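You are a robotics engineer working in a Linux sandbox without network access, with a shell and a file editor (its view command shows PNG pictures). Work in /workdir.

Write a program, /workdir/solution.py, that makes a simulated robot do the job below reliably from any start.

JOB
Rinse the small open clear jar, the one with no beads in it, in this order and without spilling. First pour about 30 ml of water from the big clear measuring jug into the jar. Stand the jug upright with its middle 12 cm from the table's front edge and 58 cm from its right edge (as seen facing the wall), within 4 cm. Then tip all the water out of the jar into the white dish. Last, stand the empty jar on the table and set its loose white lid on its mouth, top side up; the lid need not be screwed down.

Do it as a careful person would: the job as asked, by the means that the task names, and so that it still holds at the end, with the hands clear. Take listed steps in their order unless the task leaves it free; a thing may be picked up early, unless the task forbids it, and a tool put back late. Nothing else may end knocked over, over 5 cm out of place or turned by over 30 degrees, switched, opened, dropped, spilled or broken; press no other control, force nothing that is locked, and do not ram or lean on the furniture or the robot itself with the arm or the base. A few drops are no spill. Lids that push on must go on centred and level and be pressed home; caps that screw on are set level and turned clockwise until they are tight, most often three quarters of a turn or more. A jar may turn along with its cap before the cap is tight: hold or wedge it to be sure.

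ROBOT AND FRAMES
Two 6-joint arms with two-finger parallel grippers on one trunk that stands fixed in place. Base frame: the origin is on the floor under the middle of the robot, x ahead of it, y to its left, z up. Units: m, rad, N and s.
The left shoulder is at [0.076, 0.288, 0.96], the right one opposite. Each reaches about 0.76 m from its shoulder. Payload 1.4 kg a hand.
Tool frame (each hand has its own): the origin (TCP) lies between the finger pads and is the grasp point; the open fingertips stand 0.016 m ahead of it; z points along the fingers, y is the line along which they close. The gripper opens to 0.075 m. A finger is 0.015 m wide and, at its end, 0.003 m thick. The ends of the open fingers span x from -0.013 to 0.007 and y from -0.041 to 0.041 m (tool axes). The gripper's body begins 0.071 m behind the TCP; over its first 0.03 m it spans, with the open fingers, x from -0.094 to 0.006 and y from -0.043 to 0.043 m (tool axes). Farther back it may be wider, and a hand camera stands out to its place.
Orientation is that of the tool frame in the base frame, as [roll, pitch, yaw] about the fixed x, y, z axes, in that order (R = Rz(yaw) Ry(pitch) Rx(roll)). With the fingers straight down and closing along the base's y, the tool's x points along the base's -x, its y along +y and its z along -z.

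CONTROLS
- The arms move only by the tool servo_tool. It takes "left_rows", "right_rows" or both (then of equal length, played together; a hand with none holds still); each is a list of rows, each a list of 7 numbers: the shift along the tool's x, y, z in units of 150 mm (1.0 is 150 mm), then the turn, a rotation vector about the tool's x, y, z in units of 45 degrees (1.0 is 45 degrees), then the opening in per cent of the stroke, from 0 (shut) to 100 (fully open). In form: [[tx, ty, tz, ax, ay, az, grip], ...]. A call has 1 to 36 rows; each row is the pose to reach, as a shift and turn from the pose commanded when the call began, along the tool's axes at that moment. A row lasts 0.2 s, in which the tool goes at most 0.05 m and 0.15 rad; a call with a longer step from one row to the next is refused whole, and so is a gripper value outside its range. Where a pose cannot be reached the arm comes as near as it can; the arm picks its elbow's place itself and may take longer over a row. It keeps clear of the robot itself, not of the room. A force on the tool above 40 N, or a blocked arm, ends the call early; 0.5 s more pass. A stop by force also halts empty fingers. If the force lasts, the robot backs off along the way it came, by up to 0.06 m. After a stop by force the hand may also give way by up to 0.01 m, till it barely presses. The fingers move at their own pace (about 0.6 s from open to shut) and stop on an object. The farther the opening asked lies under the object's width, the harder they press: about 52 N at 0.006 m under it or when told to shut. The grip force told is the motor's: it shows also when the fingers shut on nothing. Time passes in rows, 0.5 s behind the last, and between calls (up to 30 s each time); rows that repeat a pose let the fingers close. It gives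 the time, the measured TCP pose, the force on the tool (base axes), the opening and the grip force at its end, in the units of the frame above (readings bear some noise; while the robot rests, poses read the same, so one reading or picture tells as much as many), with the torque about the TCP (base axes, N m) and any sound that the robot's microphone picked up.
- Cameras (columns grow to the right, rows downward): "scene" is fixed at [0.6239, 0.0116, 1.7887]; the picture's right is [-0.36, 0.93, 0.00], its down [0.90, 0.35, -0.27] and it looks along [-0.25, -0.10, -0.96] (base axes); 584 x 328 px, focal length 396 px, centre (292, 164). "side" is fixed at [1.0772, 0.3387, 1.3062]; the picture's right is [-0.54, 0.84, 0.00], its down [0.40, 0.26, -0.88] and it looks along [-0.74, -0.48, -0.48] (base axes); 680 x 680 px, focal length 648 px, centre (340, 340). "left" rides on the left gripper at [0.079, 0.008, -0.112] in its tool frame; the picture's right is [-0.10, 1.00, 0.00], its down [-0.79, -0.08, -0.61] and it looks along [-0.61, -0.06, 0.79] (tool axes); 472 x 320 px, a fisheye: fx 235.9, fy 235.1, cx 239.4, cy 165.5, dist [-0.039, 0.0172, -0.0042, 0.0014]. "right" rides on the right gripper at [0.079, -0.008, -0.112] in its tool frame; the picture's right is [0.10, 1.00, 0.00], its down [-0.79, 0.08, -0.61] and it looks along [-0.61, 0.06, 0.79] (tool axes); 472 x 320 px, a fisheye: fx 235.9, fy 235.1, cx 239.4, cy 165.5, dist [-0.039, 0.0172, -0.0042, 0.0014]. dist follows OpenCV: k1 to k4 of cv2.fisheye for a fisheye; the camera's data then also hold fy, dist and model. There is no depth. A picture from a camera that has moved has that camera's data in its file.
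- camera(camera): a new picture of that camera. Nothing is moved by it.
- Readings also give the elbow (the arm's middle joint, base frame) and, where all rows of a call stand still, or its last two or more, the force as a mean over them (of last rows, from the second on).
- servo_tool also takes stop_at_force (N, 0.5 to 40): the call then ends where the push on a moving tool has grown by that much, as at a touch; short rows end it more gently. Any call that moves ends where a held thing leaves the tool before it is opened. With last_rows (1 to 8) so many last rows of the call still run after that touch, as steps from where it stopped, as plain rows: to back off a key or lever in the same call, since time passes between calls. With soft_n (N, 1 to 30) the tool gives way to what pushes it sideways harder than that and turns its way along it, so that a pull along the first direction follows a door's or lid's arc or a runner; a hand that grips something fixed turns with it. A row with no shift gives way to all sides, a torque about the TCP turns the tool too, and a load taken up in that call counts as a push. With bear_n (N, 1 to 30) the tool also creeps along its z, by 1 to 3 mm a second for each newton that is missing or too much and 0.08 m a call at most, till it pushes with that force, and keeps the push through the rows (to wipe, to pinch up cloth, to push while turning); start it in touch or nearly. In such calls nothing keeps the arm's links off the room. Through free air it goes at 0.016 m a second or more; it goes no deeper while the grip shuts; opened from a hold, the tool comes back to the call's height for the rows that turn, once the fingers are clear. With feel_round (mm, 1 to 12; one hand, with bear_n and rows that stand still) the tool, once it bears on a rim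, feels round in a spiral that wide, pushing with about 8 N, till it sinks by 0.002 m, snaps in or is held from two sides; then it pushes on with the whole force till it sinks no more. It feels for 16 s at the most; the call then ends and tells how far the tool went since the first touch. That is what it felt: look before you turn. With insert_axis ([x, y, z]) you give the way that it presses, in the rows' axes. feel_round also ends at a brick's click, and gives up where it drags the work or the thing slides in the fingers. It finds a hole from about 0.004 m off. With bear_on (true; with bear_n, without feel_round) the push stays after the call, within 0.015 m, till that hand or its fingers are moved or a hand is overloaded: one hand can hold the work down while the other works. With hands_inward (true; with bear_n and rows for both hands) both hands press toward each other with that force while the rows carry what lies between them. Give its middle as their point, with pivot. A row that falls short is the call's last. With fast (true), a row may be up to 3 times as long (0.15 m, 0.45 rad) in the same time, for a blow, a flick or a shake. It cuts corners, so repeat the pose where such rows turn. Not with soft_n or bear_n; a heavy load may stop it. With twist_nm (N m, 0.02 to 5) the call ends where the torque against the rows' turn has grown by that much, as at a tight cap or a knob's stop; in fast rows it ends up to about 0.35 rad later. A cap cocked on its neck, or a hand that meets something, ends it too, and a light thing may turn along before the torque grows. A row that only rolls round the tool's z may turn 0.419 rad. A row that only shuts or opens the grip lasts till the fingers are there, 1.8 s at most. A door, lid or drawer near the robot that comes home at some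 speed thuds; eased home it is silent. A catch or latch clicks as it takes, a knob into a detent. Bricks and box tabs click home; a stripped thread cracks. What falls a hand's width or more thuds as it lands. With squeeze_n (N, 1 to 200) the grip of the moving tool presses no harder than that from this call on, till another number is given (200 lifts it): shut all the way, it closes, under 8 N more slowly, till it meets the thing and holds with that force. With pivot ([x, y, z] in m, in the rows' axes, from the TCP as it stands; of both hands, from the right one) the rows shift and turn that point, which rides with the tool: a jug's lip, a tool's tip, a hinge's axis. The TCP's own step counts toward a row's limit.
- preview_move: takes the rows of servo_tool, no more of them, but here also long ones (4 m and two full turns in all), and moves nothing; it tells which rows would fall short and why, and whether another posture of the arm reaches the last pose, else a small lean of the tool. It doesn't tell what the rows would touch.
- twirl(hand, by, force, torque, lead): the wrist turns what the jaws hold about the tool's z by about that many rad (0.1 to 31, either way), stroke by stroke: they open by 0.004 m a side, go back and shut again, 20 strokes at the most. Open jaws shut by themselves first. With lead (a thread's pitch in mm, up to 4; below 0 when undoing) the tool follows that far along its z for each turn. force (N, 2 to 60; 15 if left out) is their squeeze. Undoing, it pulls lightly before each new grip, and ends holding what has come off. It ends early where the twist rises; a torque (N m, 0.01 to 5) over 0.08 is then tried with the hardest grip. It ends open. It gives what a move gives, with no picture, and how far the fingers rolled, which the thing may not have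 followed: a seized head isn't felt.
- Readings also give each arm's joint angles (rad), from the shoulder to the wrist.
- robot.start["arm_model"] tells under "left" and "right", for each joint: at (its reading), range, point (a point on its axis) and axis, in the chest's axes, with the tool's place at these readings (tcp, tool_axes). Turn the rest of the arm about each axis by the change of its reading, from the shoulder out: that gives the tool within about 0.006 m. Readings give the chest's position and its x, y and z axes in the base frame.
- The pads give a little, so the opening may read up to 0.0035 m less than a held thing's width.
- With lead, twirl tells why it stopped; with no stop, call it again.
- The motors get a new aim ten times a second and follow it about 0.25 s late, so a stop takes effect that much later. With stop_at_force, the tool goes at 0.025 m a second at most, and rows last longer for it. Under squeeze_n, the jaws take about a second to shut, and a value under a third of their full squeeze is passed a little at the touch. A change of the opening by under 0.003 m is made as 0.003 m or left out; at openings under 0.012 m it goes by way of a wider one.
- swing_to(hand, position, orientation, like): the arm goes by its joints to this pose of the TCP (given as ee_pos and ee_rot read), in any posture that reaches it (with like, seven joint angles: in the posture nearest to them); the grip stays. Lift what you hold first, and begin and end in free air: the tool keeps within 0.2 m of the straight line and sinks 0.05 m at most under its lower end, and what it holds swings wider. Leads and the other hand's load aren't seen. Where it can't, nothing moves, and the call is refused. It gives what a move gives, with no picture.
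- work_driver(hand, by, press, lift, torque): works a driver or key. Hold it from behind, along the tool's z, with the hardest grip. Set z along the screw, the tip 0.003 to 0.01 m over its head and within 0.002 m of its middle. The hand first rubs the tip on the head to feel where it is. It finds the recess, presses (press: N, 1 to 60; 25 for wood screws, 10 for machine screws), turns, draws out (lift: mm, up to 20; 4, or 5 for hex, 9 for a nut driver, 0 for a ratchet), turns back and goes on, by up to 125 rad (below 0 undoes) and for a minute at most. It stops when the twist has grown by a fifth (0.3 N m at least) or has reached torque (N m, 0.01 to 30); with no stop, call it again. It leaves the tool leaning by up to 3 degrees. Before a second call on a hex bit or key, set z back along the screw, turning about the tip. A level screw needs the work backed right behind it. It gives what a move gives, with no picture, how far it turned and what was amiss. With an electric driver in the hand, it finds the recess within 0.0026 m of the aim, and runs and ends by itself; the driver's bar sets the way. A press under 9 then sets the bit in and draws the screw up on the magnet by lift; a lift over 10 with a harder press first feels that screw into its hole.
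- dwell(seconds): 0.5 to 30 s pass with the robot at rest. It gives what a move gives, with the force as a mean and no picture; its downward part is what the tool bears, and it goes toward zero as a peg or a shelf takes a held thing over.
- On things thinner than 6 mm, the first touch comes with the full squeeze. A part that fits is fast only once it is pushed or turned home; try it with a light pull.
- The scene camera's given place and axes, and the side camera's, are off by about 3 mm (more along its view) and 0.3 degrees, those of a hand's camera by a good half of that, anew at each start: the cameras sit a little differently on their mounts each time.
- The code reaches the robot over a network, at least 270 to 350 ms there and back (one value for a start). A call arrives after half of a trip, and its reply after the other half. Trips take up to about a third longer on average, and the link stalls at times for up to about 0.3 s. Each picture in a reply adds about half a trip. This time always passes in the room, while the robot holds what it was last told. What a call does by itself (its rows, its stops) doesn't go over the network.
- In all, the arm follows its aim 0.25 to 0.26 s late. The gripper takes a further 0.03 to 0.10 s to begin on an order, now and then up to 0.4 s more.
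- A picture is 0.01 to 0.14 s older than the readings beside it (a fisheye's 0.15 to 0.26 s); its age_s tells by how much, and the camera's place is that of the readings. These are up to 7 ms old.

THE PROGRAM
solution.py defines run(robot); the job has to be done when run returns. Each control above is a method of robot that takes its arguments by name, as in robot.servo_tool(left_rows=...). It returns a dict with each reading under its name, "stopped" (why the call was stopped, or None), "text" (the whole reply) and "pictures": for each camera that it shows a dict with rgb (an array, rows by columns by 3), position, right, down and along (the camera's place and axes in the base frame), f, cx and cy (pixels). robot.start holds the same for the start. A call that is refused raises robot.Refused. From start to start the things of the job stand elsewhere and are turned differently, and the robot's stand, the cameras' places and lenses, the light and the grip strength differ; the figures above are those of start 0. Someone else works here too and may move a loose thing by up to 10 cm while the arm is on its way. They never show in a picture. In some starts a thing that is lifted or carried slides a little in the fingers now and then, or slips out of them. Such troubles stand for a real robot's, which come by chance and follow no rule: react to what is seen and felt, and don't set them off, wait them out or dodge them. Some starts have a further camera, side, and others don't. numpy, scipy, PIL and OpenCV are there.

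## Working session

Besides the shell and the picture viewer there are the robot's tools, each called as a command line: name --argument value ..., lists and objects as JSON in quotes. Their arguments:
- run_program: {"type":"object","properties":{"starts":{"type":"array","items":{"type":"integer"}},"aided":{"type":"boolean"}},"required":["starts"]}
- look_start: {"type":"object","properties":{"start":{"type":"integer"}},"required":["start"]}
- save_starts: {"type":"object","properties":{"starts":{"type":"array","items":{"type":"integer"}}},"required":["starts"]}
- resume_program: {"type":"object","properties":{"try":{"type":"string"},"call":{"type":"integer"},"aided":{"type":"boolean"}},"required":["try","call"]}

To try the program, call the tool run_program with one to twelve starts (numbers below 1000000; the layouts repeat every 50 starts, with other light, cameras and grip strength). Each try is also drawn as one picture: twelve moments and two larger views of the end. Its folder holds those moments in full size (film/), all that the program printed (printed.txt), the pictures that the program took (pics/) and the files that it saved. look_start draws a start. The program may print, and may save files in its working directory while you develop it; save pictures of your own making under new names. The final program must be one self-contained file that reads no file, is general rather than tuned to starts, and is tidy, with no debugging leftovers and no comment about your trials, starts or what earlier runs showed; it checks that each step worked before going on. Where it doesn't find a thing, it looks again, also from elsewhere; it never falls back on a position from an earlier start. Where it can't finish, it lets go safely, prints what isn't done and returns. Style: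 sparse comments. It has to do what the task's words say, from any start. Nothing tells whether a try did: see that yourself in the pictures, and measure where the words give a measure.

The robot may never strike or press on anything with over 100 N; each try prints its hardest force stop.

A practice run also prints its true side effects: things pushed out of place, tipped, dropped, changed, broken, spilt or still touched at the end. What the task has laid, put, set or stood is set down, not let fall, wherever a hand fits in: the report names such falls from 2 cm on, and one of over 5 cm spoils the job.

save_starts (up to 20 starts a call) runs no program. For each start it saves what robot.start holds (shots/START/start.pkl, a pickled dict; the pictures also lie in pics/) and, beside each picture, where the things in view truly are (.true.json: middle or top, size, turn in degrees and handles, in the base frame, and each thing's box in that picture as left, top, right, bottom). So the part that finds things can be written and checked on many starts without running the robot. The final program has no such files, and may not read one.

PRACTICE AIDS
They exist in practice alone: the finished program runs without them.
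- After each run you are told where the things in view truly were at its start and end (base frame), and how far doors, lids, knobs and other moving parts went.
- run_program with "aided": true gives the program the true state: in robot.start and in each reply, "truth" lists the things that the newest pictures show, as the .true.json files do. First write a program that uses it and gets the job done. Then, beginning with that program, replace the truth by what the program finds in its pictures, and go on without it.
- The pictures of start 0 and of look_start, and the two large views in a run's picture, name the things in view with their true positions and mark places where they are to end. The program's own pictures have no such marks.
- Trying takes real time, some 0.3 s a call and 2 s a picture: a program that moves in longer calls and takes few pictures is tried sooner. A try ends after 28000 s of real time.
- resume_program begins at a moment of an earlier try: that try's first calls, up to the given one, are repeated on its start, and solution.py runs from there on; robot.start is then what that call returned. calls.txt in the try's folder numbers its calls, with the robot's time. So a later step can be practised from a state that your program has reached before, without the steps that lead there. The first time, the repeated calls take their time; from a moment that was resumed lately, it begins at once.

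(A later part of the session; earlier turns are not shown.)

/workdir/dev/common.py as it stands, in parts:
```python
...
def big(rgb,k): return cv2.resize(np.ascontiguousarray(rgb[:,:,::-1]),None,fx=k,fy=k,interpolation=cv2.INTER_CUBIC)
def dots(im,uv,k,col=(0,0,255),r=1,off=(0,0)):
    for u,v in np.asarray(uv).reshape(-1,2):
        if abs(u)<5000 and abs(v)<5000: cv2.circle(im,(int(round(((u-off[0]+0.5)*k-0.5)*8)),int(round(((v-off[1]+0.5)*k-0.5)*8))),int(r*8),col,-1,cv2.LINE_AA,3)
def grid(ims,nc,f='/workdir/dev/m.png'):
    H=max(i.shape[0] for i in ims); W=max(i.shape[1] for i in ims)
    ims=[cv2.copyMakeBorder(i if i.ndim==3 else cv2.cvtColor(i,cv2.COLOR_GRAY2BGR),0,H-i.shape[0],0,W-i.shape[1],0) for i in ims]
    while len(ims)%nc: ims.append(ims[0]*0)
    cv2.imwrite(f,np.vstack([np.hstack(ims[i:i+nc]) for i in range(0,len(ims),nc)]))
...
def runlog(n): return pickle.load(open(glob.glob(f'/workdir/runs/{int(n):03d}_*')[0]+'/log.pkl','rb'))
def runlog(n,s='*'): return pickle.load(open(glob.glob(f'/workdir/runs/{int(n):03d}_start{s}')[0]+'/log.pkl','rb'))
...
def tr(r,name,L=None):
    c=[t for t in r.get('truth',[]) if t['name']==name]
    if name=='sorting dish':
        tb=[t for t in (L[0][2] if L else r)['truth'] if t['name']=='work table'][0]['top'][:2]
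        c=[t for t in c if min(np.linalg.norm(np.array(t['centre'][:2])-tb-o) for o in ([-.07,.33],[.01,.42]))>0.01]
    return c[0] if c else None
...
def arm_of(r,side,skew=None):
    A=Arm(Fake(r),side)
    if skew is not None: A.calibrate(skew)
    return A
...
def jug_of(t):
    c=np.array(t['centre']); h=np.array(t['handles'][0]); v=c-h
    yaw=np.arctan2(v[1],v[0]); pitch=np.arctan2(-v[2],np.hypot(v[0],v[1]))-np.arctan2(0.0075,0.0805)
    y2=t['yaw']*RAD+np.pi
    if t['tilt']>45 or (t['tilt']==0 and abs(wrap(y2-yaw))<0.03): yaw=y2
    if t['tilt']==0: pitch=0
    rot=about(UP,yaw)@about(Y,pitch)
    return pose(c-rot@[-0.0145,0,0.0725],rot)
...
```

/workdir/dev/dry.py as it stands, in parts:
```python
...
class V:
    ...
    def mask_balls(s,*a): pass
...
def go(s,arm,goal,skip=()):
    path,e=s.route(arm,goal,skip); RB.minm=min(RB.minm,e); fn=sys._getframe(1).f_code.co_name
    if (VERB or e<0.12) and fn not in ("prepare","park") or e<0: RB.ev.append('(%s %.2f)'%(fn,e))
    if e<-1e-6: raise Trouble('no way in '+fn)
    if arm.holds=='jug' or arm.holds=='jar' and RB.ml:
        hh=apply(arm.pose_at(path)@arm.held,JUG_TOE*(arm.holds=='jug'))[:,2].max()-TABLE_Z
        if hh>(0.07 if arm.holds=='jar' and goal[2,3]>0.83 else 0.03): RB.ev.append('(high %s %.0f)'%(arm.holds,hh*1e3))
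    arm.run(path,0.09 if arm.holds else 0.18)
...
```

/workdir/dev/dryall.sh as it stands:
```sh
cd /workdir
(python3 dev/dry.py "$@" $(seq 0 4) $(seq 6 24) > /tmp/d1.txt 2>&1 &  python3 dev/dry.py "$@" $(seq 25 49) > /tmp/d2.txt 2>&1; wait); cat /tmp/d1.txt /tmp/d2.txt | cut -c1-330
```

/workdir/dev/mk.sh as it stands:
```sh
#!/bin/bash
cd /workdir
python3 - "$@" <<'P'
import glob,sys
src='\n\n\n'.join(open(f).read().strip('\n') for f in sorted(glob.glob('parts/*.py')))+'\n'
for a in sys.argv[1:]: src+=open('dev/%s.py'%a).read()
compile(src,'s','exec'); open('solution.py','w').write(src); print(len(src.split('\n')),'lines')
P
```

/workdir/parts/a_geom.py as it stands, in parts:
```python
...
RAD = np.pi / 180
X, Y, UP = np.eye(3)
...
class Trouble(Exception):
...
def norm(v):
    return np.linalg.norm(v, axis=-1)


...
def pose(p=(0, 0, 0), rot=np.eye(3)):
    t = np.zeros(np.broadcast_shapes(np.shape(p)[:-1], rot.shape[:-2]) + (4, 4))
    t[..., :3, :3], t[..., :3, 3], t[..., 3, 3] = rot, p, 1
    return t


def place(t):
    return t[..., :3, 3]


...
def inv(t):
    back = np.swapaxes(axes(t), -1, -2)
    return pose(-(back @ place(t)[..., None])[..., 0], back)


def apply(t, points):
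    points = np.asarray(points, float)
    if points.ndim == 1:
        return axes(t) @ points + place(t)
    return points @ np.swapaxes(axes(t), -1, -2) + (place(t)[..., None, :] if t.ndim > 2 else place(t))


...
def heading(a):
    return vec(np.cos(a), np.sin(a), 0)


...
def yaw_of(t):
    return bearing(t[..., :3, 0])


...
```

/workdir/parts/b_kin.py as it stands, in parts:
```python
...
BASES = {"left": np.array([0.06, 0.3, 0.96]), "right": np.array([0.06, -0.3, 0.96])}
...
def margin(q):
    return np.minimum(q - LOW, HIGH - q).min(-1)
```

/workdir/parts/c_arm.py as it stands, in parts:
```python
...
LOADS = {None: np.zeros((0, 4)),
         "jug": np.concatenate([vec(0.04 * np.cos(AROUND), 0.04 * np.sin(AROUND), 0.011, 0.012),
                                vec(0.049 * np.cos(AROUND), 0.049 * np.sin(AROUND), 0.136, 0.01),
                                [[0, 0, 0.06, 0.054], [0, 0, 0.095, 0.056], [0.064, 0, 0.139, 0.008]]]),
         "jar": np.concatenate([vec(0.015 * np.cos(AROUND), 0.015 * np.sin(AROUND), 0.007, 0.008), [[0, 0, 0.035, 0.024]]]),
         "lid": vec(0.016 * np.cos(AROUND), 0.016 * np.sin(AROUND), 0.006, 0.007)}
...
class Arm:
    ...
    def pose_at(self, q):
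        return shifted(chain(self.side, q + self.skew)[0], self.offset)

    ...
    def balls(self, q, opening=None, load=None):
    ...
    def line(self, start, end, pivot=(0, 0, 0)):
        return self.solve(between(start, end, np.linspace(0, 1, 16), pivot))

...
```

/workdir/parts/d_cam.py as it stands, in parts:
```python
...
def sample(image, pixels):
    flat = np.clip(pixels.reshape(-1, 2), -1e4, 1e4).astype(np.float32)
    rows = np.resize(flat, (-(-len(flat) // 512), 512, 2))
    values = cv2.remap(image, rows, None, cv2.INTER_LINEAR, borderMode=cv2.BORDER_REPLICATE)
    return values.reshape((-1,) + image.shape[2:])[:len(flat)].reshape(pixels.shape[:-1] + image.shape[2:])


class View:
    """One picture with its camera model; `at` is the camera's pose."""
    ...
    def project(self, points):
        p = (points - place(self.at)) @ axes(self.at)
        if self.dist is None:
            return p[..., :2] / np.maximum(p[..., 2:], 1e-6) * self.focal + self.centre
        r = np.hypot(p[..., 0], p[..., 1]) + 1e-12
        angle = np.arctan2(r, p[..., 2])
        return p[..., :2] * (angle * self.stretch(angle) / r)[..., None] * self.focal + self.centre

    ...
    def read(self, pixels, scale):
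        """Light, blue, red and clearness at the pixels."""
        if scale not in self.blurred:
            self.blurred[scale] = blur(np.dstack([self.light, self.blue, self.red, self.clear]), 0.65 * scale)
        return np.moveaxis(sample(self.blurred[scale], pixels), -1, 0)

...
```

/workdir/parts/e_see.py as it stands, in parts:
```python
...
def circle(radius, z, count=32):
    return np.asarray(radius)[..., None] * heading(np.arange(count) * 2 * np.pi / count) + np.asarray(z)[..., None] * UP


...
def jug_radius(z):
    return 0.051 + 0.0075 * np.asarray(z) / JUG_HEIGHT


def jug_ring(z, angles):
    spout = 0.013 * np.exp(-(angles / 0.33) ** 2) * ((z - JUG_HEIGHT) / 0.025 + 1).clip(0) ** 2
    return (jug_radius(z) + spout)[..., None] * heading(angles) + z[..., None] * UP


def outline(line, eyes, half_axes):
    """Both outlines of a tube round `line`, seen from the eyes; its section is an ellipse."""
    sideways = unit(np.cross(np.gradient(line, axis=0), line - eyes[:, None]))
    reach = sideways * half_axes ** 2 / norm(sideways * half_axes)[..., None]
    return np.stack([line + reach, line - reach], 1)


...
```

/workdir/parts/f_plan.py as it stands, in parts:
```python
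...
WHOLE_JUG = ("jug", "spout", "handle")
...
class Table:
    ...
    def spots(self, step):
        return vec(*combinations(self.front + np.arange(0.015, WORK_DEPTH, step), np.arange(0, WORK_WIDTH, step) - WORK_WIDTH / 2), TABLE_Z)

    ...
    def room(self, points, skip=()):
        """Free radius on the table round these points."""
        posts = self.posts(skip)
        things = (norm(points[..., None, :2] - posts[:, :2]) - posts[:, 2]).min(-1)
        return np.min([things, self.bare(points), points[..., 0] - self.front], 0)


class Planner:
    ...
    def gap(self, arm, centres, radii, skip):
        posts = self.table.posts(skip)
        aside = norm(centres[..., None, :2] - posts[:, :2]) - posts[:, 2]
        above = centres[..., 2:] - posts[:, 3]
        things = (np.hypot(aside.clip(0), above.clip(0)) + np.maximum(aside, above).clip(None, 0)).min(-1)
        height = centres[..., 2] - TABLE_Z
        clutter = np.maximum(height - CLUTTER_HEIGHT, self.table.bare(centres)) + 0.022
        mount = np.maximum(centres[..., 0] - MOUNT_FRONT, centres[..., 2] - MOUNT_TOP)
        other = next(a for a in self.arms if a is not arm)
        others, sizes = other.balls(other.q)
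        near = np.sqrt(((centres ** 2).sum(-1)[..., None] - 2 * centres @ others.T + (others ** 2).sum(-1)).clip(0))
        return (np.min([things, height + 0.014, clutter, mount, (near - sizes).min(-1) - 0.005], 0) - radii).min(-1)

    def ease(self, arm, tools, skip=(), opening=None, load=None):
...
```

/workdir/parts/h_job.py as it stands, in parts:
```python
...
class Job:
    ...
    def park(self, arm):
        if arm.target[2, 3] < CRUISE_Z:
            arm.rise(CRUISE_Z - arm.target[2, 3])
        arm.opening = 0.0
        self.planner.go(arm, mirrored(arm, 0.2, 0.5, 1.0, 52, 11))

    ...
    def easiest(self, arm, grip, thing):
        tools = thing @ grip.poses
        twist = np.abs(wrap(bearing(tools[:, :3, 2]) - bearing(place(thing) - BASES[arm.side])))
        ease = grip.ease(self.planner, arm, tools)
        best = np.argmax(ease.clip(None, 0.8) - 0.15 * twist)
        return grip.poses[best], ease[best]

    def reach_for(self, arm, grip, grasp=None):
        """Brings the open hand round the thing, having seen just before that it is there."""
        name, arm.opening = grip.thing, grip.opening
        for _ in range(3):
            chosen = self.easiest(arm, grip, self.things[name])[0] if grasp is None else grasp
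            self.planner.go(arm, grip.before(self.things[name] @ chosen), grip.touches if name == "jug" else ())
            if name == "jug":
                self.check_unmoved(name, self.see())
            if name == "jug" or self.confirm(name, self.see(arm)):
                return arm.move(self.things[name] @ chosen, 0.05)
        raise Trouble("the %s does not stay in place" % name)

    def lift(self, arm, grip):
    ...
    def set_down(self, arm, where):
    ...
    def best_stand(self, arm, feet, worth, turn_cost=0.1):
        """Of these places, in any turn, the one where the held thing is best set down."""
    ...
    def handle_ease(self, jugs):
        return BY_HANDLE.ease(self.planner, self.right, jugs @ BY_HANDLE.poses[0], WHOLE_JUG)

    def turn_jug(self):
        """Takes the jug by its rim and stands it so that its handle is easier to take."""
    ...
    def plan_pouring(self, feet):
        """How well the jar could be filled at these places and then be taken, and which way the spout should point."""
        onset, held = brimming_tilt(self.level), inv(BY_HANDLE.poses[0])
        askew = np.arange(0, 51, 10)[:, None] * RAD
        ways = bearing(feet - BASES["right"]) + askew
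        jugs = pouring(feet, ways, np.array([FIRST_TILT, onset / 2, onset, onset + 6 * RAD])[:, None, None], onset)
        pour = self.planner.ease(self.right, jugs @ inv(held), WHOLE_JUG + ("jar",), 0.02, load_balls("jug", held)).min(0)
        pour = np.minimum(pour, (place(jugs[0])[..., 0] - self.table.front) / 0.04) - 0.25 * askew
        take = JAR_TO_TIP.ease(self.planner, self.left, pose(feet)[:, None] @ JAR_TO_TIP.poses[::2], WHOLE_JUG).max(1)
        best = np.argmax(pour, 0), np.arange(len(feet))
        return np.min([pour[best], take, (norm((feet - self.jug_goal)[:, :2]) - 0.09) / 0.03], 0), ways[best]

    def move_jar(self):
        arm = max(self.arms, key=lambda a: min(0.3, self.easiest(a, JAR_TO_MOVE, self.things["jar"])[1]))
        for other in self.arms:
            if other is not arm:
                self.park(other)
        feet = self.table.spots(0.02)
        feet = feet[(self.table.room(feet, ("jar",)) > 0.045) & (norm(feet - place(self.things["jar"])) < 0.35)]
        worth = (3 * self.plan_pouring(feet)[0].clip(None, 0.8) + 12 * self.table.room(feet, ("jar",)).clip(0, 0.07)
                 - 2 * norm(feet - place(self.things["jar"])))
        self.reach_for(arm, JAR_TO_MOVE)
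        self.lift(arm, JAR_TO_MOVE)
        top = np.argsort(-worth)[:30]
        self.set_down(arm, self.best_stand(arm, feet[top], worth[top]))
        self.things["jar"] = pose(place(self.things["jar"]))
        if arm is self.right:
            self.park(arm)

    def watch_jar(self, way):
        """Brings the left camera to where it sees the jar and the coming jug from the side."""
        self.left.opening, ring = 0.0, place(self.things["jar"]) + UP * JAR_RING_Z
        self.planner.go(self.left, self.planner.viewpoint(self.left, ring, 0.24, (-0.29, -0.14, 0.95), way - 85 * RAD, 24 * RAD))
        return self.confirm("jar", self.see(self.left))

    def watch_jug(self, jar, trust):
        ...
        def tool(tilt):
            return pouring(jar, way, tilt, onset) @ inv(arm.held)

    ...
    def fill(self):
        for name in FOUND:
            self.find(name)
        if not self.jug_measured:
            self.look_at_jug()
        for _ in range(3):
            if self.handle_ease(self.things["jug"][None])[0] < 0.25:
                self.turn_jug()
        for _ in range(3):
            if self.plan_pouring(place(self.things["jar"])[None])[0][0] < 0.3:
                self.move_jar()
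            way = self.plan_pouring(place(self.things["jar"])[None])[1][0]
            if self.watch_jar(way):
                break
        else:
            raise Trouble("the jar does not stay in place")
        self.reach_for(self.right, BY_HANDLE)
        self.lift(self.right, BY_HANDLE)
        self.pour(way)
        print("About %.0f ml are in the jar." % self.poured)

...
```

```bash
cd /workdir && python3 - <<'EOF'
s=open('dev/dry.py').read()
s=s.replace("    if e<-1e-6: raise Trouble('no way in '+fn)","""    if e<0 and VERB:
        T=arm.pose_at(path); print(fn,'margin',margin(path).round(2)[::2],'gap',(s.gap(arm,*arm.balls(path,max(arm.width,arm.opening)),skip)*1e3).round()[::2],place(T)[::8],path[::8].round(2),{k:(place(v)[:2].round(3),round(yaw_of(v)/RAD)) for k,v in s.table.things.items()},sep='\\n',file=sys.stderr)
    if e<-1e-6: raise Trouble('no way in '+fn)""")
open('dev/dry.py','w').write(s)
EOF
python3 dev/dry.py v 33
```

```text
33 t112 p15 cpu3 (look_at_jug 1.00) (look_at_jug 1.00) (reach_for 1.00) rim (set_down 1.00) (look_at_jug 0.72) (look_at_jug 1.00) (reach_for 1.00) jarl (set_down 1.00) (watch_jar 0.96) (reach_for -1.40) ['no way in reach_for.']reach_for
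margin
[0.31 0.31 0.31 0.32 0.34 0.37 0.41 0.46 0.5  0.58 0.5  0.37 0.25 0.18 0.17 0.17]
gap
[ 98.  98.  98.  95.  89.  80.  86. 129. 162.  91.  38.  11.   9. -26. -20. -27.]
[[ 0.2    -0.5     1.    ]
 [ 0.2039 -0.4818  0.9941]
 [ 0.4445 -0.4185  0.958 ]
 [ 0.5401 -0.1594  0.9251]]
[[-0.96 -0.11  1.84  1.23  0.01  0.05]
 [-0.83 -0.17  1.91  1.2  -0.11 -0.06]
 [-0.07  0.43  1.47  1.04 -0.74 -0.72]
 [ 0.59  0.72  1.41  0.6  -1.29 -1.08]]
{'lid': (array([0.5, 0.2]), 0), 'dish': (array([0.549, 0.294]), 0), 'jug': (array([ 0.601, -0.191]), -45), 'jar': (array([0.47 , 0.036]), 0)}
```

```bash
cd /workdir && python3 - <<'EOF'
h='parts/h_job.py'; s=open(h).read()
a=s.index('    def move_jar'); b=s.index('    def watch_jar')
s=s[:a]+'''    def move_jar(self):
        """Stands the jar where it is easier to fill, if there is need and such a place."""
        foot, feet = place(self.things["jar"]), self.table.spots(0.015)
        now = self.plan_pouring(foot[None])[0][0]
        if now > 0.4:
            return
        feet = feet[(self.table.room(feet, ("jar",)) > 0.042) & (norm(feet - BASES["right"]) < 0.65)]
        ease = self.plan_pouring(feet)[0]
        worth = 3 * ease.clip(None, 0.8) + 12 * self.table.room(feet, ("jar",)).clip(0, 0.07) - 2 * norm(feet - foot)
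        top = np.argsort(-worth)[:30]
        if ease[top[0]] < now + 0.15:
            return
        arm = max(self.arms, key=lambda a: min(0.3, self.easiest(a, JAR_TO_MOVE, self.things["jar"])[1]))
        if arm is self.right:
            self.park(self.left)
        self.reach_for(arm, JAR_TO_MOVE)
        self.lift(arm, JAR_TO_MOVE)
        self.set_down(arm, self.best_stand(arm, feet[top], worth[top]))
        self.things["jar"] = pose(place(self.things["jar"]))
        if arm is self.right:
            self.park(arm)

'''+s[b:]
a=s.index("        for _ in range(3):\n            if self.handle_ease"); b=s.index("        self.reach_for(self.right, BY_HANDLE)")
s=s[:a]+'''            self.park(self.right)
        for _ in range(5):
            self.move_jar()
            way = self.plan_pouring(place(self.things["jar"])[None])[1][0]
            if self.watch_jar(way):
                if self.handle_ease(self.things["jug"][None])[0] > 0.25:
                    break
                self.turn_jug()
        else:
            raise Trouble("the jar and the jug do not stand within reach")
'''+s[b:]
open(h,'w').write(s)
EOF
grep -n "def fill" -A24 parts/h_job.py; export OMP_NUM_THREADS=1; time bash dev/dryall.sh
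```

```text
330:    def fill(self):
331-        for name in FOUND:
332-            self.find(name)
333-        if not self.jug_measured:
334-            self.look_at_jug()
335-            self.park(self.right)
336-        for _ in range(5):
337-            self.move_jar()
338-            way = self.plan_pouring(place(self.things["jar"])[None])[1][0]
339-            if self.watch_jar(way):
340-                if self.handle_ease(self.things["jug"][None])[0] > 0.25:
341-                    break
342-                self.turn_jug()
343-        else:
344-            raise Trouble("the jar and the jug do not stand within reach")
345-        self.reach_for(self.right, BY_HANDLE)
346-        self.lift(self.right, BY_HANDLE)
347-        self.pour(way)
348-        print("About %.0f ml are in the jar." % self.poured)
349-
350-    def stand_jug(self):
351-        arm = self.right
352-        self.park(self.left)
353-        if not arm.holds:
354-            self.find("jug")
0 lRlJlc; 1 Jlc; 2 RJlc; 3 RlJlc; 4 lRlJlc; 6 lRlJlc; 7 lRlJlc; 8 RJlc; 9 lRlJlc; 10 lRJlc; 11 t278 p42 cpu6 jarl rim jarl jug jarl (high jar 33) lid []
12 RJlc; 13 RJlc; 14 Jlc; 15 Jlc; 16 t297 p41 cpu7 jarl rim jarl jug jarl (high jar 36) lid []
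17 lRlJlc; 18 lJlc; 19 RJlc; 20 RJlc; 21 RJlc; 22 lJlc; 23 RJlc; 24 lRJlc; 25 lRJlc; 26 Jlc; 27 Jlc; 28 lRlJlc; 29 RJlc; 30 lRJlc; 31 Jlc; 32 lJlc; 33 lRJlc; 34 RJlc; 35 lRJlc; 36 lJlc; 37 lJlc; 38 RJlc; 39 lRlJlc; 40 Jlc; 41 RJlc; 42 lJlc; 43 Jlc; 44 Jlc; 45 lRJlc; 46 lRlJlc; 47 RlJlc; 48 rRRJlc; 49 RJlc; 
real	2m9.570s
user	3m55.586s
sys	0m8.746s
```

```bash
cd /workdir && python3 - <<'EOF'
def sub(f,a,b,c=1):
    s=open(f).read(); assert a in s,(f,a); open(f,'w').write(s.replace(a,b,c))
sub('parts/f_plan.py','''        other = next(a for a in self.arms if a is not arm)
        others, sizes = other.balls(other.q)
        near = np.sqrt(((centres ** 2).sum(-1)[..., None] - 2 * centres @ others.T + (others ** 2).sum(-1)).clip(0))
        return (np.min([things, height + 0.014, clutter, mount, (near - sizes).min(-1) - 0.005], 0) - radii).min(-1)
''','''        gaps = [things, height + 0.014, clutter, mount]
        for other in self.arms:
            if other is not arm and other.side not in skip:
                others, sizes = other.balls(other.q)
                near = np.sqrt(((centres ** 2).sum(-1)[..., None] - 2 * centres @ others.T + (others ** 2).sum(-1)).clip(0))
                gaps.append((near - sizes).min(-1) - 0.005)
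        return (np.min(gaps, 0) - radii).min(-1)
''')
sub('parts/h_job.py','WHOLE_JUG + ("jar",), 0.02','WHOLE_JUG + ("jar", "left"), 0.02')
sub('parts/h_job.py','JAR_TO_TIP.poses[::2], WHOLE_JUG)','JAR_TO_TIP.poses[::2], WHOLE_JUG + ("right",))')
EOF
dev/mk.sh hooks; export OMP_NUM_THREADS=1; time bash dev/dryall.sh
```

```text
1439 lines
0 lRJlc; 1 Jlc; 2 RJlc; 3 RJlc; 4 lRJlc; 6 lRJlc; 7 t268 p42 cpu5 jarl rim jug jarl (high jar 31) lid []
8 RJlc; 9 lRJlc; 10 lRJlc; 11 t254 p42 cpu4 jarl rim jug jarl (high jar 34) lid []
12 RJlc; 13 RJlc; 14 Jlc; 15 Jlc; 16 t265 p40 cpu4 jarl rim jug jarl (high jar 36) lid []
17 lRJlc; 18 lJlc; 19 RJlc; 20 RJlc; 21 RJlc; 22 lJlc; 23 RJlc; 24 lRJlc; 25 lRJlc; 26 Jlc; 27 Jlc; 28 lRJlc; 29 RJlc; 30 lRJlc; 31 Jlc; 32 lJlc; 33 lRJlc; 34 RJlc; 35 lRJlc; 36 lJlc; 37 lJlc; 38 RJlc; 39 lRJlc; 40 Jlc; 41 RJlc; 42 lJlc; 43 Jlc; 44 Jlc; 45 lRJlc; 46 lRJlc; 47 RJlc; 48 rRRJlc; 49 RJlc; 
real	1m58.296s
user	3m47.695s
sys	0m4.177s
```

run_program --starts '[21,0,1]' --aided true

```text
start 21: the program ran to its end; ended at 421 s after 175 calls; force stops 0; side effects: none; picture: runs/022_start21/film.png
truly, at the start (base frame, m): water jug middle [0.515, -0.294, 0.832], turned 174.0 degrees; spare bead jar middle [0.406, 0.016, 0.789], turned -177.0 degrees; work table top [0.75, 0.0, 0.76], turned -90.0 degrees; sorting dish middle [0.551, 0.139, 0.772], turned -110.0 degrees; jar lid middle [0.45, 0.1, 0.766], turned -90.0 degrees
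truly, at the end (base frame, m): water jug middle [0.468, -0.165, 0.832], turned -117.0 degrees; spare bead jar middle [0.53, 0.023, 0.789], turned -19.0 degrees; work table top [0.75, 0.0, 0.76], turned -90.0 degrees; sorting dish middle [0.549, 0.143, 0.772], turned -111.0 degrees; jar lid middle [0.45, 0.1, 0.766], turned -90.0 degrees
truly, parts that move: kitchen scale tare button slides from 0 (shut) to 2 (open) mm: -0 at the start, -0 to -0 on the way, -0 at the end; round-nose pliers handle turns from 0 (shut) to 15 (open) degrees: -0 at the start, -0 to -0 on the way, -0 at the end; cleaner time key slides from 0 (shut) to 2 (open) mm: -0 at the start, -0 to -0 on the way, -0 at the end; cleaner start key slides from 0 (shut) to 2 (open) mm: -0 at the start, -0 to -0 on the way, -0 at the end; bead drop turns from -125 (shut) to 125 (open) degrees: -101.1 at the start, -101.1 to -101.1 on the way, -101.1 at the end
About 34 ml are in the jar.
While emptying the jar into the dish: the jar is not where it was.
While emptying the jar into the dish: the dish is not where it was.
While emptying the jar into the dish: the dish is not where it was.
While emptying the jar into the dish: the jar was not found.
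While emptying the jar into the dish: the jar was not found.
While emptying the jar into the dish: the jar was not found.
Not done: emptying the jar into the dish; setting the lid on the jar.

start 0: the program ran to its end; ended at 554 s after 224 calls; force stops 0; side effects: none; picture: runs/022_start0/film.png
truly, at the start (base frame, m): water jug middle [0.561, -0.297, 0.832], turned -95.0 degrees; spare bead jar middle [0.619, 0.098, 0.789], turned -128.0 degrees; work table top [0.8, 0.0, 0.76], turned -90.0 degrees; sorting dish middle [0.476, 0.191, 0.772], turned -60.0 degrees; jar lid middle [0.5, 0.1, 0.766], turned -90.0 degrees
truly, at the end (base frame, m): water jug middle [0.517, -0.168, 0.832], turned -129.0 degrees; spare bead jar middle [0.553, -0.049, 0.789], turned -125.0 degrees; work table top [0.8, 0.0, 0.76], turned -90.0 degrees; sorting dish middle [0.476, 0.191, 0.772], turned -60.0 degrees; jar lid middle [0.5, 0.1, 0.766], turned -90.0 degrees
truly, parts that move: round-nose pliers handle turns from 0 (shut) to 15 (open) degrees: -0 at the start, -0 to -0 on the way, -0 at the end; cleaner time key slides from 0 (shut) to 2 (open) mm: -0 at the start, -0 to -0 on the way, -0 at the end; bead drop turns from -125 (shut) to 125 (open) degrees: -101.1 at the start, -101.1 to -101.1 on the way, -101.1 at the end; bead drop turns from -125 (shut) to 125 (open) degrees: -101.1 at the start, -101.1 to -101.1 on the way, -101.1 at the end; bead drop turns from -125 (shut) to 125 (open) degrees: -67.2 at the start, -67.2 to -67.2 on the way, -67.2 at the end; kitchen scale tare button slides from 0 (shut) to 2 (open) mm: -0 at the start, -0 to -0 on the way, -0 at the end
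While pouring 30 ml into the jar: the right arm stopped: it lost the jug.
While pouring 30 ml into the jar: the fingers missed the jug.
About 40 ml are in the jar.
While emptying the jar into the dish: the jar is not where it was.
While emptying the jar into the dish: the jar was not found.
While emptying the jar into the dish: no free way for the left arm.
While emptying the jar into the dish: the jar was not found.
While emptying the jar into the dish: the jar was not found.
While emptying the jar into the dish: the jar was not found.
Not done: emptying the jar into the dish; setting the lid on the jar.

start 1: the program ran to its end; ended at 371 s after 164 calls; force stops 0; side effects: none; picture: runs/022_start1/film.png
truly, at the start (base frame, m): water jug middle [0.547, -0.219, 0.832], turned 180.0 degrees; spare bead jar middle [0.439, 0.116, 0.789], turned 56.0 degrees; work table top [0.7, 0.1, 0.76], turned -90.0 degrees; sorting dish middle [0.484, 0.358, 0.772], turned -95.0 degrees; jar lid middle [0.4, 0.2, 0.766], turned -90.0 degrees; sponge middle [0.63, -0.43, 0.776]; brass bangle middle [0.67, -0.32, 0.762], turned -90.0 degrees; steel bangle middle [0.7, -0.235, 0.762], turned -90.0 degrees; round-nose pliers handle middle [0.582, -0.005, 0.766], turned to -0.0 degrees (shut 0.0, open 15.0); round-nose pliers middle [0.607, -0.001, 0.766], turned -90.0 degrees; gift box lid middle [0.82, -0.26, 0.781], turned -90.0 degrees; gift box middle [0.82, -0.26, 0.773], turned -90.0 degrees; ear hook middle [0.642, 0.255, 0.761], turned -35.0 degrees
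truly, at the end (base frame, m): water jug middle [0.422, -0.071, 0.832], turned -115.0 degrees; spare bead jar middle [0.439, 0.116, 0.789], turned 56.0 degrees; work table top [0.7, 0.1, 0.76], turned -90.0 degrees; sorting dish middle [0.484, 0.358, 0.772], turned -95.0 degrees; jar lid middle [0.4, 0.2, 0.766], turned -90.0 degrees
truly, parts that move: round-nose pliers handle turns from 0 (shut) to 15 (open) degrees: -0 at the start, -0 to -0 on the way, -0 at the end; cleaner time key slides from 0 (shut) to 2 (open) mm: -0 at the start, -0 to -0 on the way, -0 at the end; cleaner lid turns from 0 (shut) to 100 (open) degrees: -0 at the start, -0 to -0 on the way, -0 at the end; cleaner start key slides from 0 (shut) to 2 (open) mm: -0 at the start, -0 to -0 on the way, -0 at the end; bead drop turns from -125 (shut) to 125 (open) degrees: -101.1 at the start, -101.1 to -101.1 on the way, -101.1 at the end; flat-nose pliers handle turns from 0 (shut) to 24 (open) degrees: -0 at the start, -0 to -0 on the way, -0 at the end
About 35 ml are in the jar.
While emptying the jar into the dish: the jar is not where it was.
While emptying the jar into the dish: the jar was not found.
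While emptying the jar into the dish: the jar was not found.
While emptying the jar into the dish: the jar was not found.
While emptying the jar into the dish: the jar was not found.
While emptying the jar into the dish: the jar was not found.
Not done: emptying the jar into the dish; setting the lid on the jar.
```

```bash
cd /workdir && sed -n '3,200p' runs/022_start1/log.txt | cut -c1-150 | head -48; echo; grep -A400 "lift jug right w 0.01" runs/022_start21/log.txt | grep -v "ml 0.0\|survey\|recover" | cut -c1-150 | head -48
```

```text
16 t42 confirm jug True 0.58 [4.7 1.1 4.9]
18 t46 confirm jug True 0.61 [ 2.6 -1.8  3.1]
18 t46 jug [ 1.4 -1.7  1.4] yaw -0.4 level 0.0423 onset 59.5
19 t52 == end move_jar
21 t58 confirm jar True 0.53 [-0.1 -3.9  1.9]
24 t68 reach jug track [-1.3 -1.1  0.5]
27 t74 lift jug right w 0.0197 weight 6.2 track [ 1.7 -1.4  2.7]
29 t80 watch_jug [0.9, 0.83, 0.44] tilt 15.1 true 14.9 lip err [-0.3 -2.4  4. ] true lip-jar [-27.3   1.3 148.9]
31 t86 watch_jug [0.86, 0.77, 0.38] tilt 37.6 true 36.8 lip err [ 3.  -6.4  4. ] true lip-jar [-11.9   2.  118.5]
33 t90 watch_jug [0.89, 0.83, 0.59] tilt 50.8 true 49.6 lip err [ 4.1 -5.5  2.8] true lip-jar [-2.   5.8 90.6]
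35 t93 watch_jug [0.86, 0.78, 0.47] tilt 55.4 true 53.3 lip err [ 6.  -9.   0.4] true lip-jar [ 2.2  6.9 83.3]
37 t95 ml 0.0 tilt 55.6 goal 56.0 true 53.9 [ 0.5  7.6 83.2]
39 t97 ml 0.0 tilt 55.9 goal 56.4 true 53.9 [ 1.9  7.6 83.2]
41 t99 ml 0.0 tilt 56.4 goal 56.9 true 54.8 [ 1.5  7.5 80.5]
43 t100 ml 0.0 tilt 57.0 goal 57.3 true 55.1 [ 1.3  7.5 80.9]
45 t102 ml 0.0 tilt 57.4 goal 57.8 true 55.5 [ 1.6 10.  79.2]
47 t104 ml 0.0 tilt 58.0 goal 58.2 true 56.3 [ 1.8  9.2 77.6]
49 t105 ml 0.0 tilt 58.4 goal 58.7 true 56.3 [ 3.2  9.2 77.6]
51 t107 ml 0.0 tilt 58.8 goal 59.1 true 56.7 [ 3.   9.1 76.9]
53 t108 ml 0.0 tilt 59.1 goal 59.6 true 57.0 [ 3.6  9.8 76.3]
55 t110 ml 0.0 tilt 59.7 goal 60.0 true 57.2 [ 4.1  9.  76.9]
57 t112 ml 0.0 tilt 60.1 goal 60.5 true 57.5 [ 4.   9.  76.3]
59 t113 ml 0.0 tilt 60.4 goal 60.9 true 58.4 [ 3.4  8.9 75.7]
61 t115 ml 0.0 tilt 61.0 goal 61.4 true 59.1 [ 2.7 10.7 75.5]
63 t117 ml 0.0 tilt 61.5 goal 61.8 true 59.3 [ 3.3  9.9 75.1]
65 t118 ml 0.0 tilt 61.9 goal 62.3 true 59.6 [ 3.8 10.6 76.5]
67 t120 ml 0.0 tilt 62.3 goal 62.7 true 60.2 [ 4.1  9.8 76.5]
69 t122 ml 6.6 tilt 62.8 goal 63.2 true 60.8 [ 3.  10.4 74.3]
71 t123 ml 13.2 tilt 62.8 goal 63.3 true 60.8 [ 3.  10.4 74.3]
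73 t125 ml 15.8 tilt 62.8 goal 63.3 true 60.5 [ 3.9  9.7 74.9]
75 t126 ml 19.5 tilt 62.9 goal 63.5 true 60.8 [ 3.7  9.7 76.3]
77 t128 ml 20.5 tilt 63.1 goal 63.6 true 61.4 [ 4.   8.9 76.3]
79 t130 ml 21.5 tilt 63.1 goal 63.8 true 61.4 [ 4.   8.9 76.3]
81 t131 ml 22.8 tilt 63.7 goal 64.1 true 61.4 [ 4.7  9.6 77.3]
83 t133 ml 29.7 tilt 63.7 goal 64.3 true 61.4 [ 4.7  9.6 77.3]
86 t137 ml 35.0 tilt 58.9 goal 59.3 true 57.5 [ 4.6  8.3 73.3]
87 t144 == end fill
94 t164 set_down [424.  -60.8 760. ]
98 t175 confirm jug True 0.62 [-1.   1.1  0.5]
98 t175 == end stand_jug
100 t182 TROUBLE in confirm : the jar is not where it was
104 t192 survey {'lid': [1.0, 1.0, -0.0], 'dish': [1.0, 1.0, -1.0], 'jug': [-1.0, 1.0, 0.0]}
104 t192 == end recover
113 t225 TROUBLE in empty : the jar was not found
116 t227 survey {'lid': [1.0, 1.0, -0.0], 'dish': [1.0, 1.0, -1.0], 'jug': [-1.0, 1.0, 0.0]}
116 t227 == end recover
125 t260 TROUBLE in empty : the jar was not found
128 t263 survey {'lid': [1.0, 1.0, -0.0], 'dish': [1.0, 1.0, -1.0], 'jug': [-1.0, 1.0, 0.0]}

26 t70 lift jug right w 0.0197 weight 6.2 track [ 3.4 -0.7  6.1]
29 t82 watch_jug [0.83, 0.77, 0.25] tilt 17.0 true 15.0 lip err [ 7.5 -2.6 -0.1] true lip-jar [-17.2 -23.4 149.7]
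31 t88 watch_jug [1.08, 1.1, 0.93] tilt 43.1 true 41.6 lip err [ 6.  -4.5  0.2] true lip-jar [-14.4  -8.6 107.2]
33 t92 watch_jug [1.04, 0.96, 0.7] tilt 53.4 true 52.3 lip err [ 9.1 -3.9  0.5] true lip-jar [-4.9  1.2 88.3]
35 t95 watch_jug [1.0, 0.93, 0.68] tilt 59.1 true 57.4 lip err [10.7 -5.2 -0.4] true lip-jar [-3.8  3.8 78.5]
63 t118 ml 5.6 tilt 64.6 goal 64.5 true 62.9 [-5.6 10.2 71.5]
65 t120 ml 9.6 tilt 65.1 goal 64.7 true 63.8 [-6.   8.2 68.9]
67 t122 ml 15.8 tilt 65.2 goal 64.9 true 63.5 [-5.2  9.1 70.3]
69 t123 ml 20.1 tilt 65.2 goal 64.9 true 63.5 [-5.2  9.1 70.3]
71 t125 ml 21.5 tilt 65.2 goal 65.0 true 63.5 [-5.2  9.1 70.3]
73 t126 ml 22.8 tilt 65.6 goal 65.3 true 64.4 [-5.   7.9 69.7]
75 t128 ml 26.7 tilt 65.6 goal 65.5 true 64.4 [-5.   7.9 69.7]
78 t132 ml 33.7 tilt 61.0 goal 60.5 true 59.7 [-1.8  2.9 73.3]
79 t139 == end fill
85 t157 set_down [ 474.  -156.8  760. ]
88 t167 confirm jug True 0.60 [-0.3 -3.6  0.5]
88 t167 == end stand_jug
90 t174 TROUBLE in confirm : the jar is not where it was
102 t215 confirm jar True 0.25 [ 1.2 -3.6  1.2]
103 t219 reach jar track [-1.4 -0.6  0.3]
105 t223 lift jar left w 0.0440 weight 0.0 track [-1.7 -0.1 -4.4]
108 t234 confirm dish False 0.41 [24.   7.5 -2.2]
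110 t236 TROUBLE in confirm : the dish is not where it was
114 t245 set_down [566.  60. 760.]
123 t273 confirm jar True 0.29 [0.3 0.9 1.5]
124 t277 reach jar track [-0.1  0.3  1.6]
126 t281 lift jar left w 0.0454 weight 0.0 track [-0.9  0.4 -6.5]
129 t293 confirm dish False 0.44 [31.   3.8 -1.8]
131 t296 TROUBLE in confirm : the dish is not where it was
135 t306 set_down [526.  20. 760.]
148 t348 TROUBLE in empty : the jar was not found
160 t383 TROUBLE in empty : the jar was not found
172 t418 TROUBLE in empty : the jar was not found
```

```bash
cd /workdir && cat >> dev/common.py <<'EOF'

def logview(L,i):
    n,kw,r,nt=L[i]; cam=kw['camera']; arms={}
    for side,a in nt['arms'].items():
        A=arm_of(L[0][2],side,a['skew']); A.q=a['q']; A.reading=a['reading']; A.width=a['width']; A.holds=a['holds']; A.held=a['held']; arms[side]=A
    v=View(r['pictures'][cam],arms.get(cam))
    for side,A in arms.items():
        if side!=cam: v.mask_balls(*A.balls(A.q,load=LOADS[None]))
    v.arms=arms; v.nt=nt; return v
NAMES={'jug':'water jug','jar':'spare bead jar','lid':'jar lid','dish':'sorting dish'}
def true_at(L,i,n):
    for j in range(i,-1,-1):
        t=tr(L[j][2],NAMES[n],L)
        if t: return jug_of(t) if n=='jug' else pose(np.array(t['centre'])-UP*dict(jar=.029,lid=.006,dish=.0115)[n])
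def cams(L,where): return [i for i,(n,kw,r,nt) in enumerate(L) if n=='camera' and nt['where'].endswith(where)]
def draw_jug(im,v,P,k,c,off=(0,0)):
    eyes=apply(inv(P),place(v.at))[None]; h=np.linspace(0.005,0.135,20)
    for pts in(jug_ring(np.array(JUG_HEIGHT),np.linspace(-np.pi,np.pi,60)),circle(.0505,.002,40),outline(h[:,None]*UP,eyes,jug_radius(h)[:,None]).reshape(-1,3),outline(HANDLE,eyes,np.array([0.005,0.0105,0.005])).reshape(-1,3)):
        dots(im,v.project(apply(P,pts)),k,c,0.7,off)
EOF
cat > /tmp/a.py <<'EOF'
exec(open('dev/common.py').read())
ims=[]
for s,i in((1,29),(1,83)):
    L=runlog(22,s); v=logview(L,i); im=big(v.rgb[:260,:300],2.5)
    draw_jug(im,v,true_at(L,i,'jug'),2.5,(0,255,0)); 
    if i>40: draw_jug(im,v,v.arms['right'].tool@v.arms['right'].held,2.5,(0,0,255))
    ims.append(im)
grid(ims,2)
ims=[]
for s,i in((1,100),(21,108),(21,110)):
    L=runlog(22,s); v=logview(L,i); im=big(v.rgb,1); ims.append(im)
    if s==21: dots(im,v.project(place(true_at(L,i,'dish'))+circle(DISH_RADIUS,DISH_HEIGHT)),1,(0,255,0),0.7)
grid(ims,3,'dev/m2.png')
EOF
python3 /tmp/a.py
```

```text
(no output)
```

View /workdir/dev/m.png

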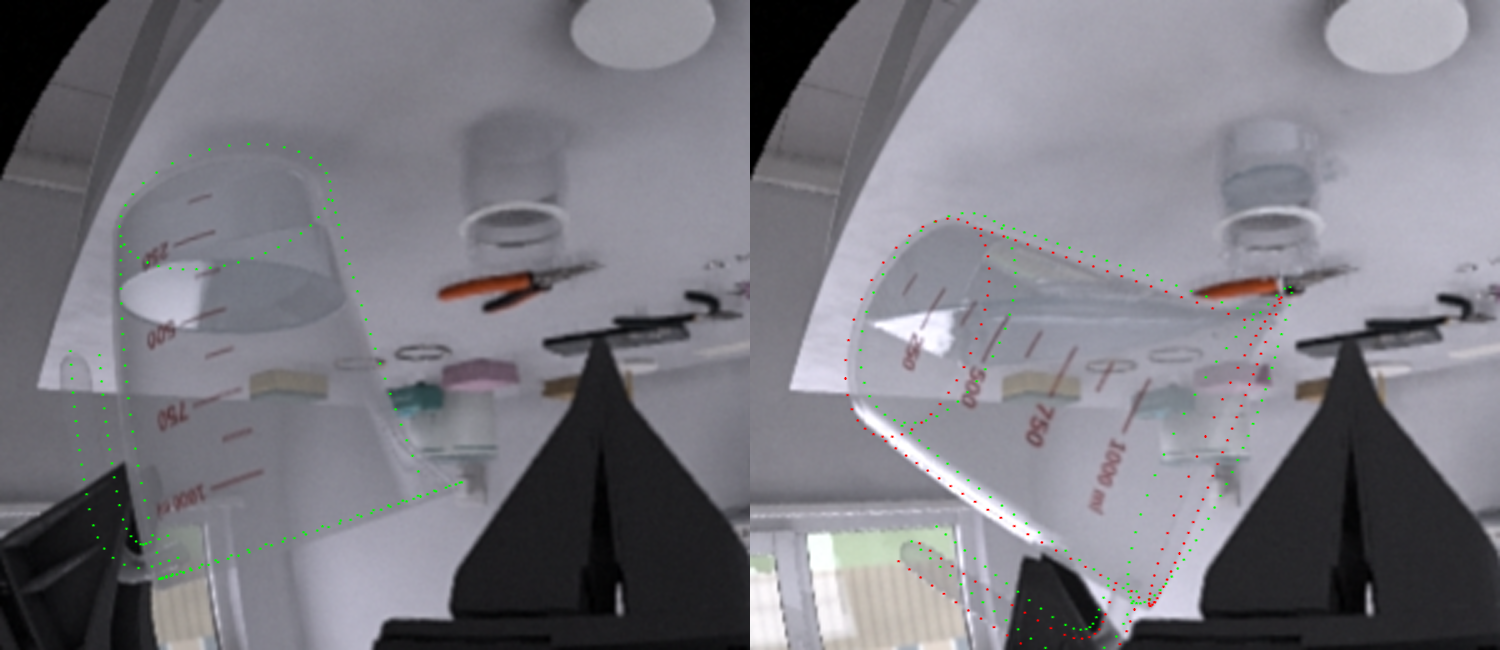

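View /workdir/dev/m2.png

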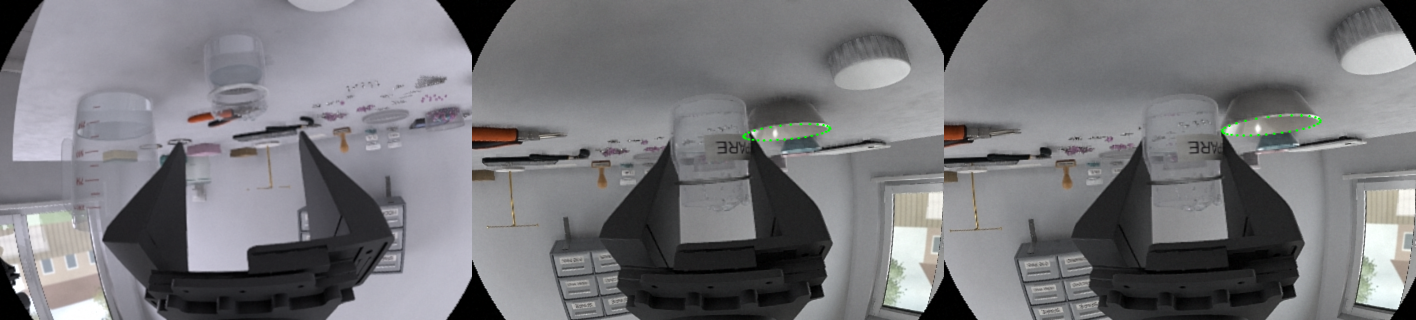

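```bash
cd /workdir && sed -n '8,200p' runs/022_start0/log.txt | grep -v "ml 0.0" | cut -c1-140 | head -52 | grep -v "end move_jar\|confirm ju\|confirm ja"
cat > /tmp/a.py <<'EOF'
exec(open('dev/common.py').read())
ims=[]
for s in(1,21,0):
    L=runlog(22,s)
    for i in cams(L,'watch_jug')[-2:-1]:
        v=logview(L,i); P,_=fit(rate_jug_edges,v,true_at(L,i,'jug'),np.array([0.002,0.002,0.002,0.005,0.01,0.005]),(2.,1.),UP*0.07)
        a,z=np.meshgrid(np.arange(180,0,-0.4)*RAD,np.arange(0.15,0,-0.0004))
        pts=jug_radius(z)[...,None]*heading(a)+z[...,None]*UP
        im=np.ascontiguousarray(sample(v.rgb,v.project(apply(P,pts.reshape(-1,3)).reshape(pts.shape)))[...,::-1])
        im=cv2.convertScaleAbs(im,alpha=1.5,beta=-30)
        for k in range(0,181,30): cv2.line(im,(int((180-k)/.4),365),(int((180-k)/.4),375),(0,255,255))
        for k in range(0,150,20): cv2.line(im,(0,int((150-k)/.4)),(10,int((150-k)/.4)),(0,255,255))
        ims.append(im)
grid(ims,3)
EOF
python3 /tmp/a.py
```

```text
23 t64 lift jar left w 0.0443 weight 0.0 track [-3.3  0.  -9.1]
27 t74 set_down [547. -50. 760.]
32 t89 reach jug track [-0.  -0.3  1.8]
35 t95 TROUBLE in lift : the right arm stopped: it lost the jug
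41 t113 survey {'lid': [-4.0, 5.0, 0.0], 'dish': [-4.0, 5.0, -1.0], 'jar': [1.0, -6.0, 3.0], 'jug': [-3.0, 2.0, 3.0]}
41 t113 == end recover
45 t124 jug [ 0.9  1.5 -1.3] yaw 0.9 level 0.0364 onset 61.8
51 t148 reach jug track [3.  4.8 5.3]
54 t154 lift jug right w 0.0045 weight 5.0 track [0.5 6.3 6.8]
59 t171 set_down [ 568.2 -273.6  758.2]
63 t179 jug [ 0.8  1.6 -1.5] yaw -0.0 level 0.0374 onset 61.4
63 t179 == end turn_jug
68 t190 reach jug track [1.7 0.5 1.6]
71 t195 TROUBLE in lift : the fingers missed the jug
76 t211 survey {'lid': [-4.0, 5.0, 0.0], 'dish': [-4.0, 5.0, -1.0], 'jar': [1.0, -3.0, 3.0], 'jug': [4.0, 12.0, -2.0]}
76 t211 == end recover
80 t221 jug [-0.3  0.6 -0.6] yaw -0.3 level 0.0373 onset 61.4
86 t245 reach jug track [3.9 3.2 3.9]
89 t251 lift jug right w 0.0198 weight 5.1 track [6.4 2.7 8.6]
91 t256 watch_jug [0.71, 0.52, 0.31] tilt 13.8 true 15.9 lip err [ 0.1  1.  11.5] true lip-jar [-33.9 -11.5 146.2]
93 t262 watch_jug [0.6, 0.7, 0.65] tilt 46.9 true 44.8 lip err [ 4.5 -3.3  0.7] true lip-jar [-27.   -7.7 102.9]
95 t267 watch_jug [0.71, 0.66, 0.43] tilt 51.9 true 49.4 lip err [ 4.7 -5.1 -0.5] true lip-jar [-11.    2.4  99.8]
97 t270 watch_jug [0.8, 0.68, 0.33] tilt 56.8 true 55.0 lip err [ 3.9 -8.3  2. ] true lip-jar [-7.4  2.6 89.2]
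129 t296 ml 1.3 tilt 64.5 goal 64.6 true 62.5 [-2.6 -3.1 81.1]
131 t297 ml 4.6 tilt 64.7 goal 65.0 true 63.1 [-3.1 -3.2 80.1]
133 t299 ml 5.3 tilt 65.1 goal 65.2 true 63.4 [-3.3 -3.2 81.5]
135 t301 ml 5.3 tilt 65.6 goal 65.7 true 64.3 [-3.2 -1.9 80. ]
137 t302 ml 38.3 tilt 66.0 goal 66.1 true 64.9 [-3.8 -1.9 80.8]
140 t306 ml 39.9 tilt 61.1 goal 61.1 true 59.6 [-0.6 -3.  78.5]
141 t314 == end fill
148 t334 set_down [ 520.9 -163.4  760. ]
151 t344 == end stand_jug
154 t354 TROUBLE in confirm : the jar is not where it was
159 t367 survey {'lid': [-4.0, 5.0, 0.0], 'dish': [-4.0, 5.0, -1.0], 'jug': [-5.0, 2.0, 1.0]}
159 t367 == end recover
169 t402 TROUBLE in empty : the jar was not found
172 t404 survey {'lid': [-4.0, 5.0, 0.0], 'dish': [-4.0, 5.0, -1.0], 'jug': [-5.0, 2.0, 1.0]}Traceback (most recent call last):
  File "/tmp/a.py", line 14, in <module>
    grid(ims,3)
    ~~~~^^^^^^^
  File "<string>", line 20, in grid
ValueError: max() iterable argument is empty
```

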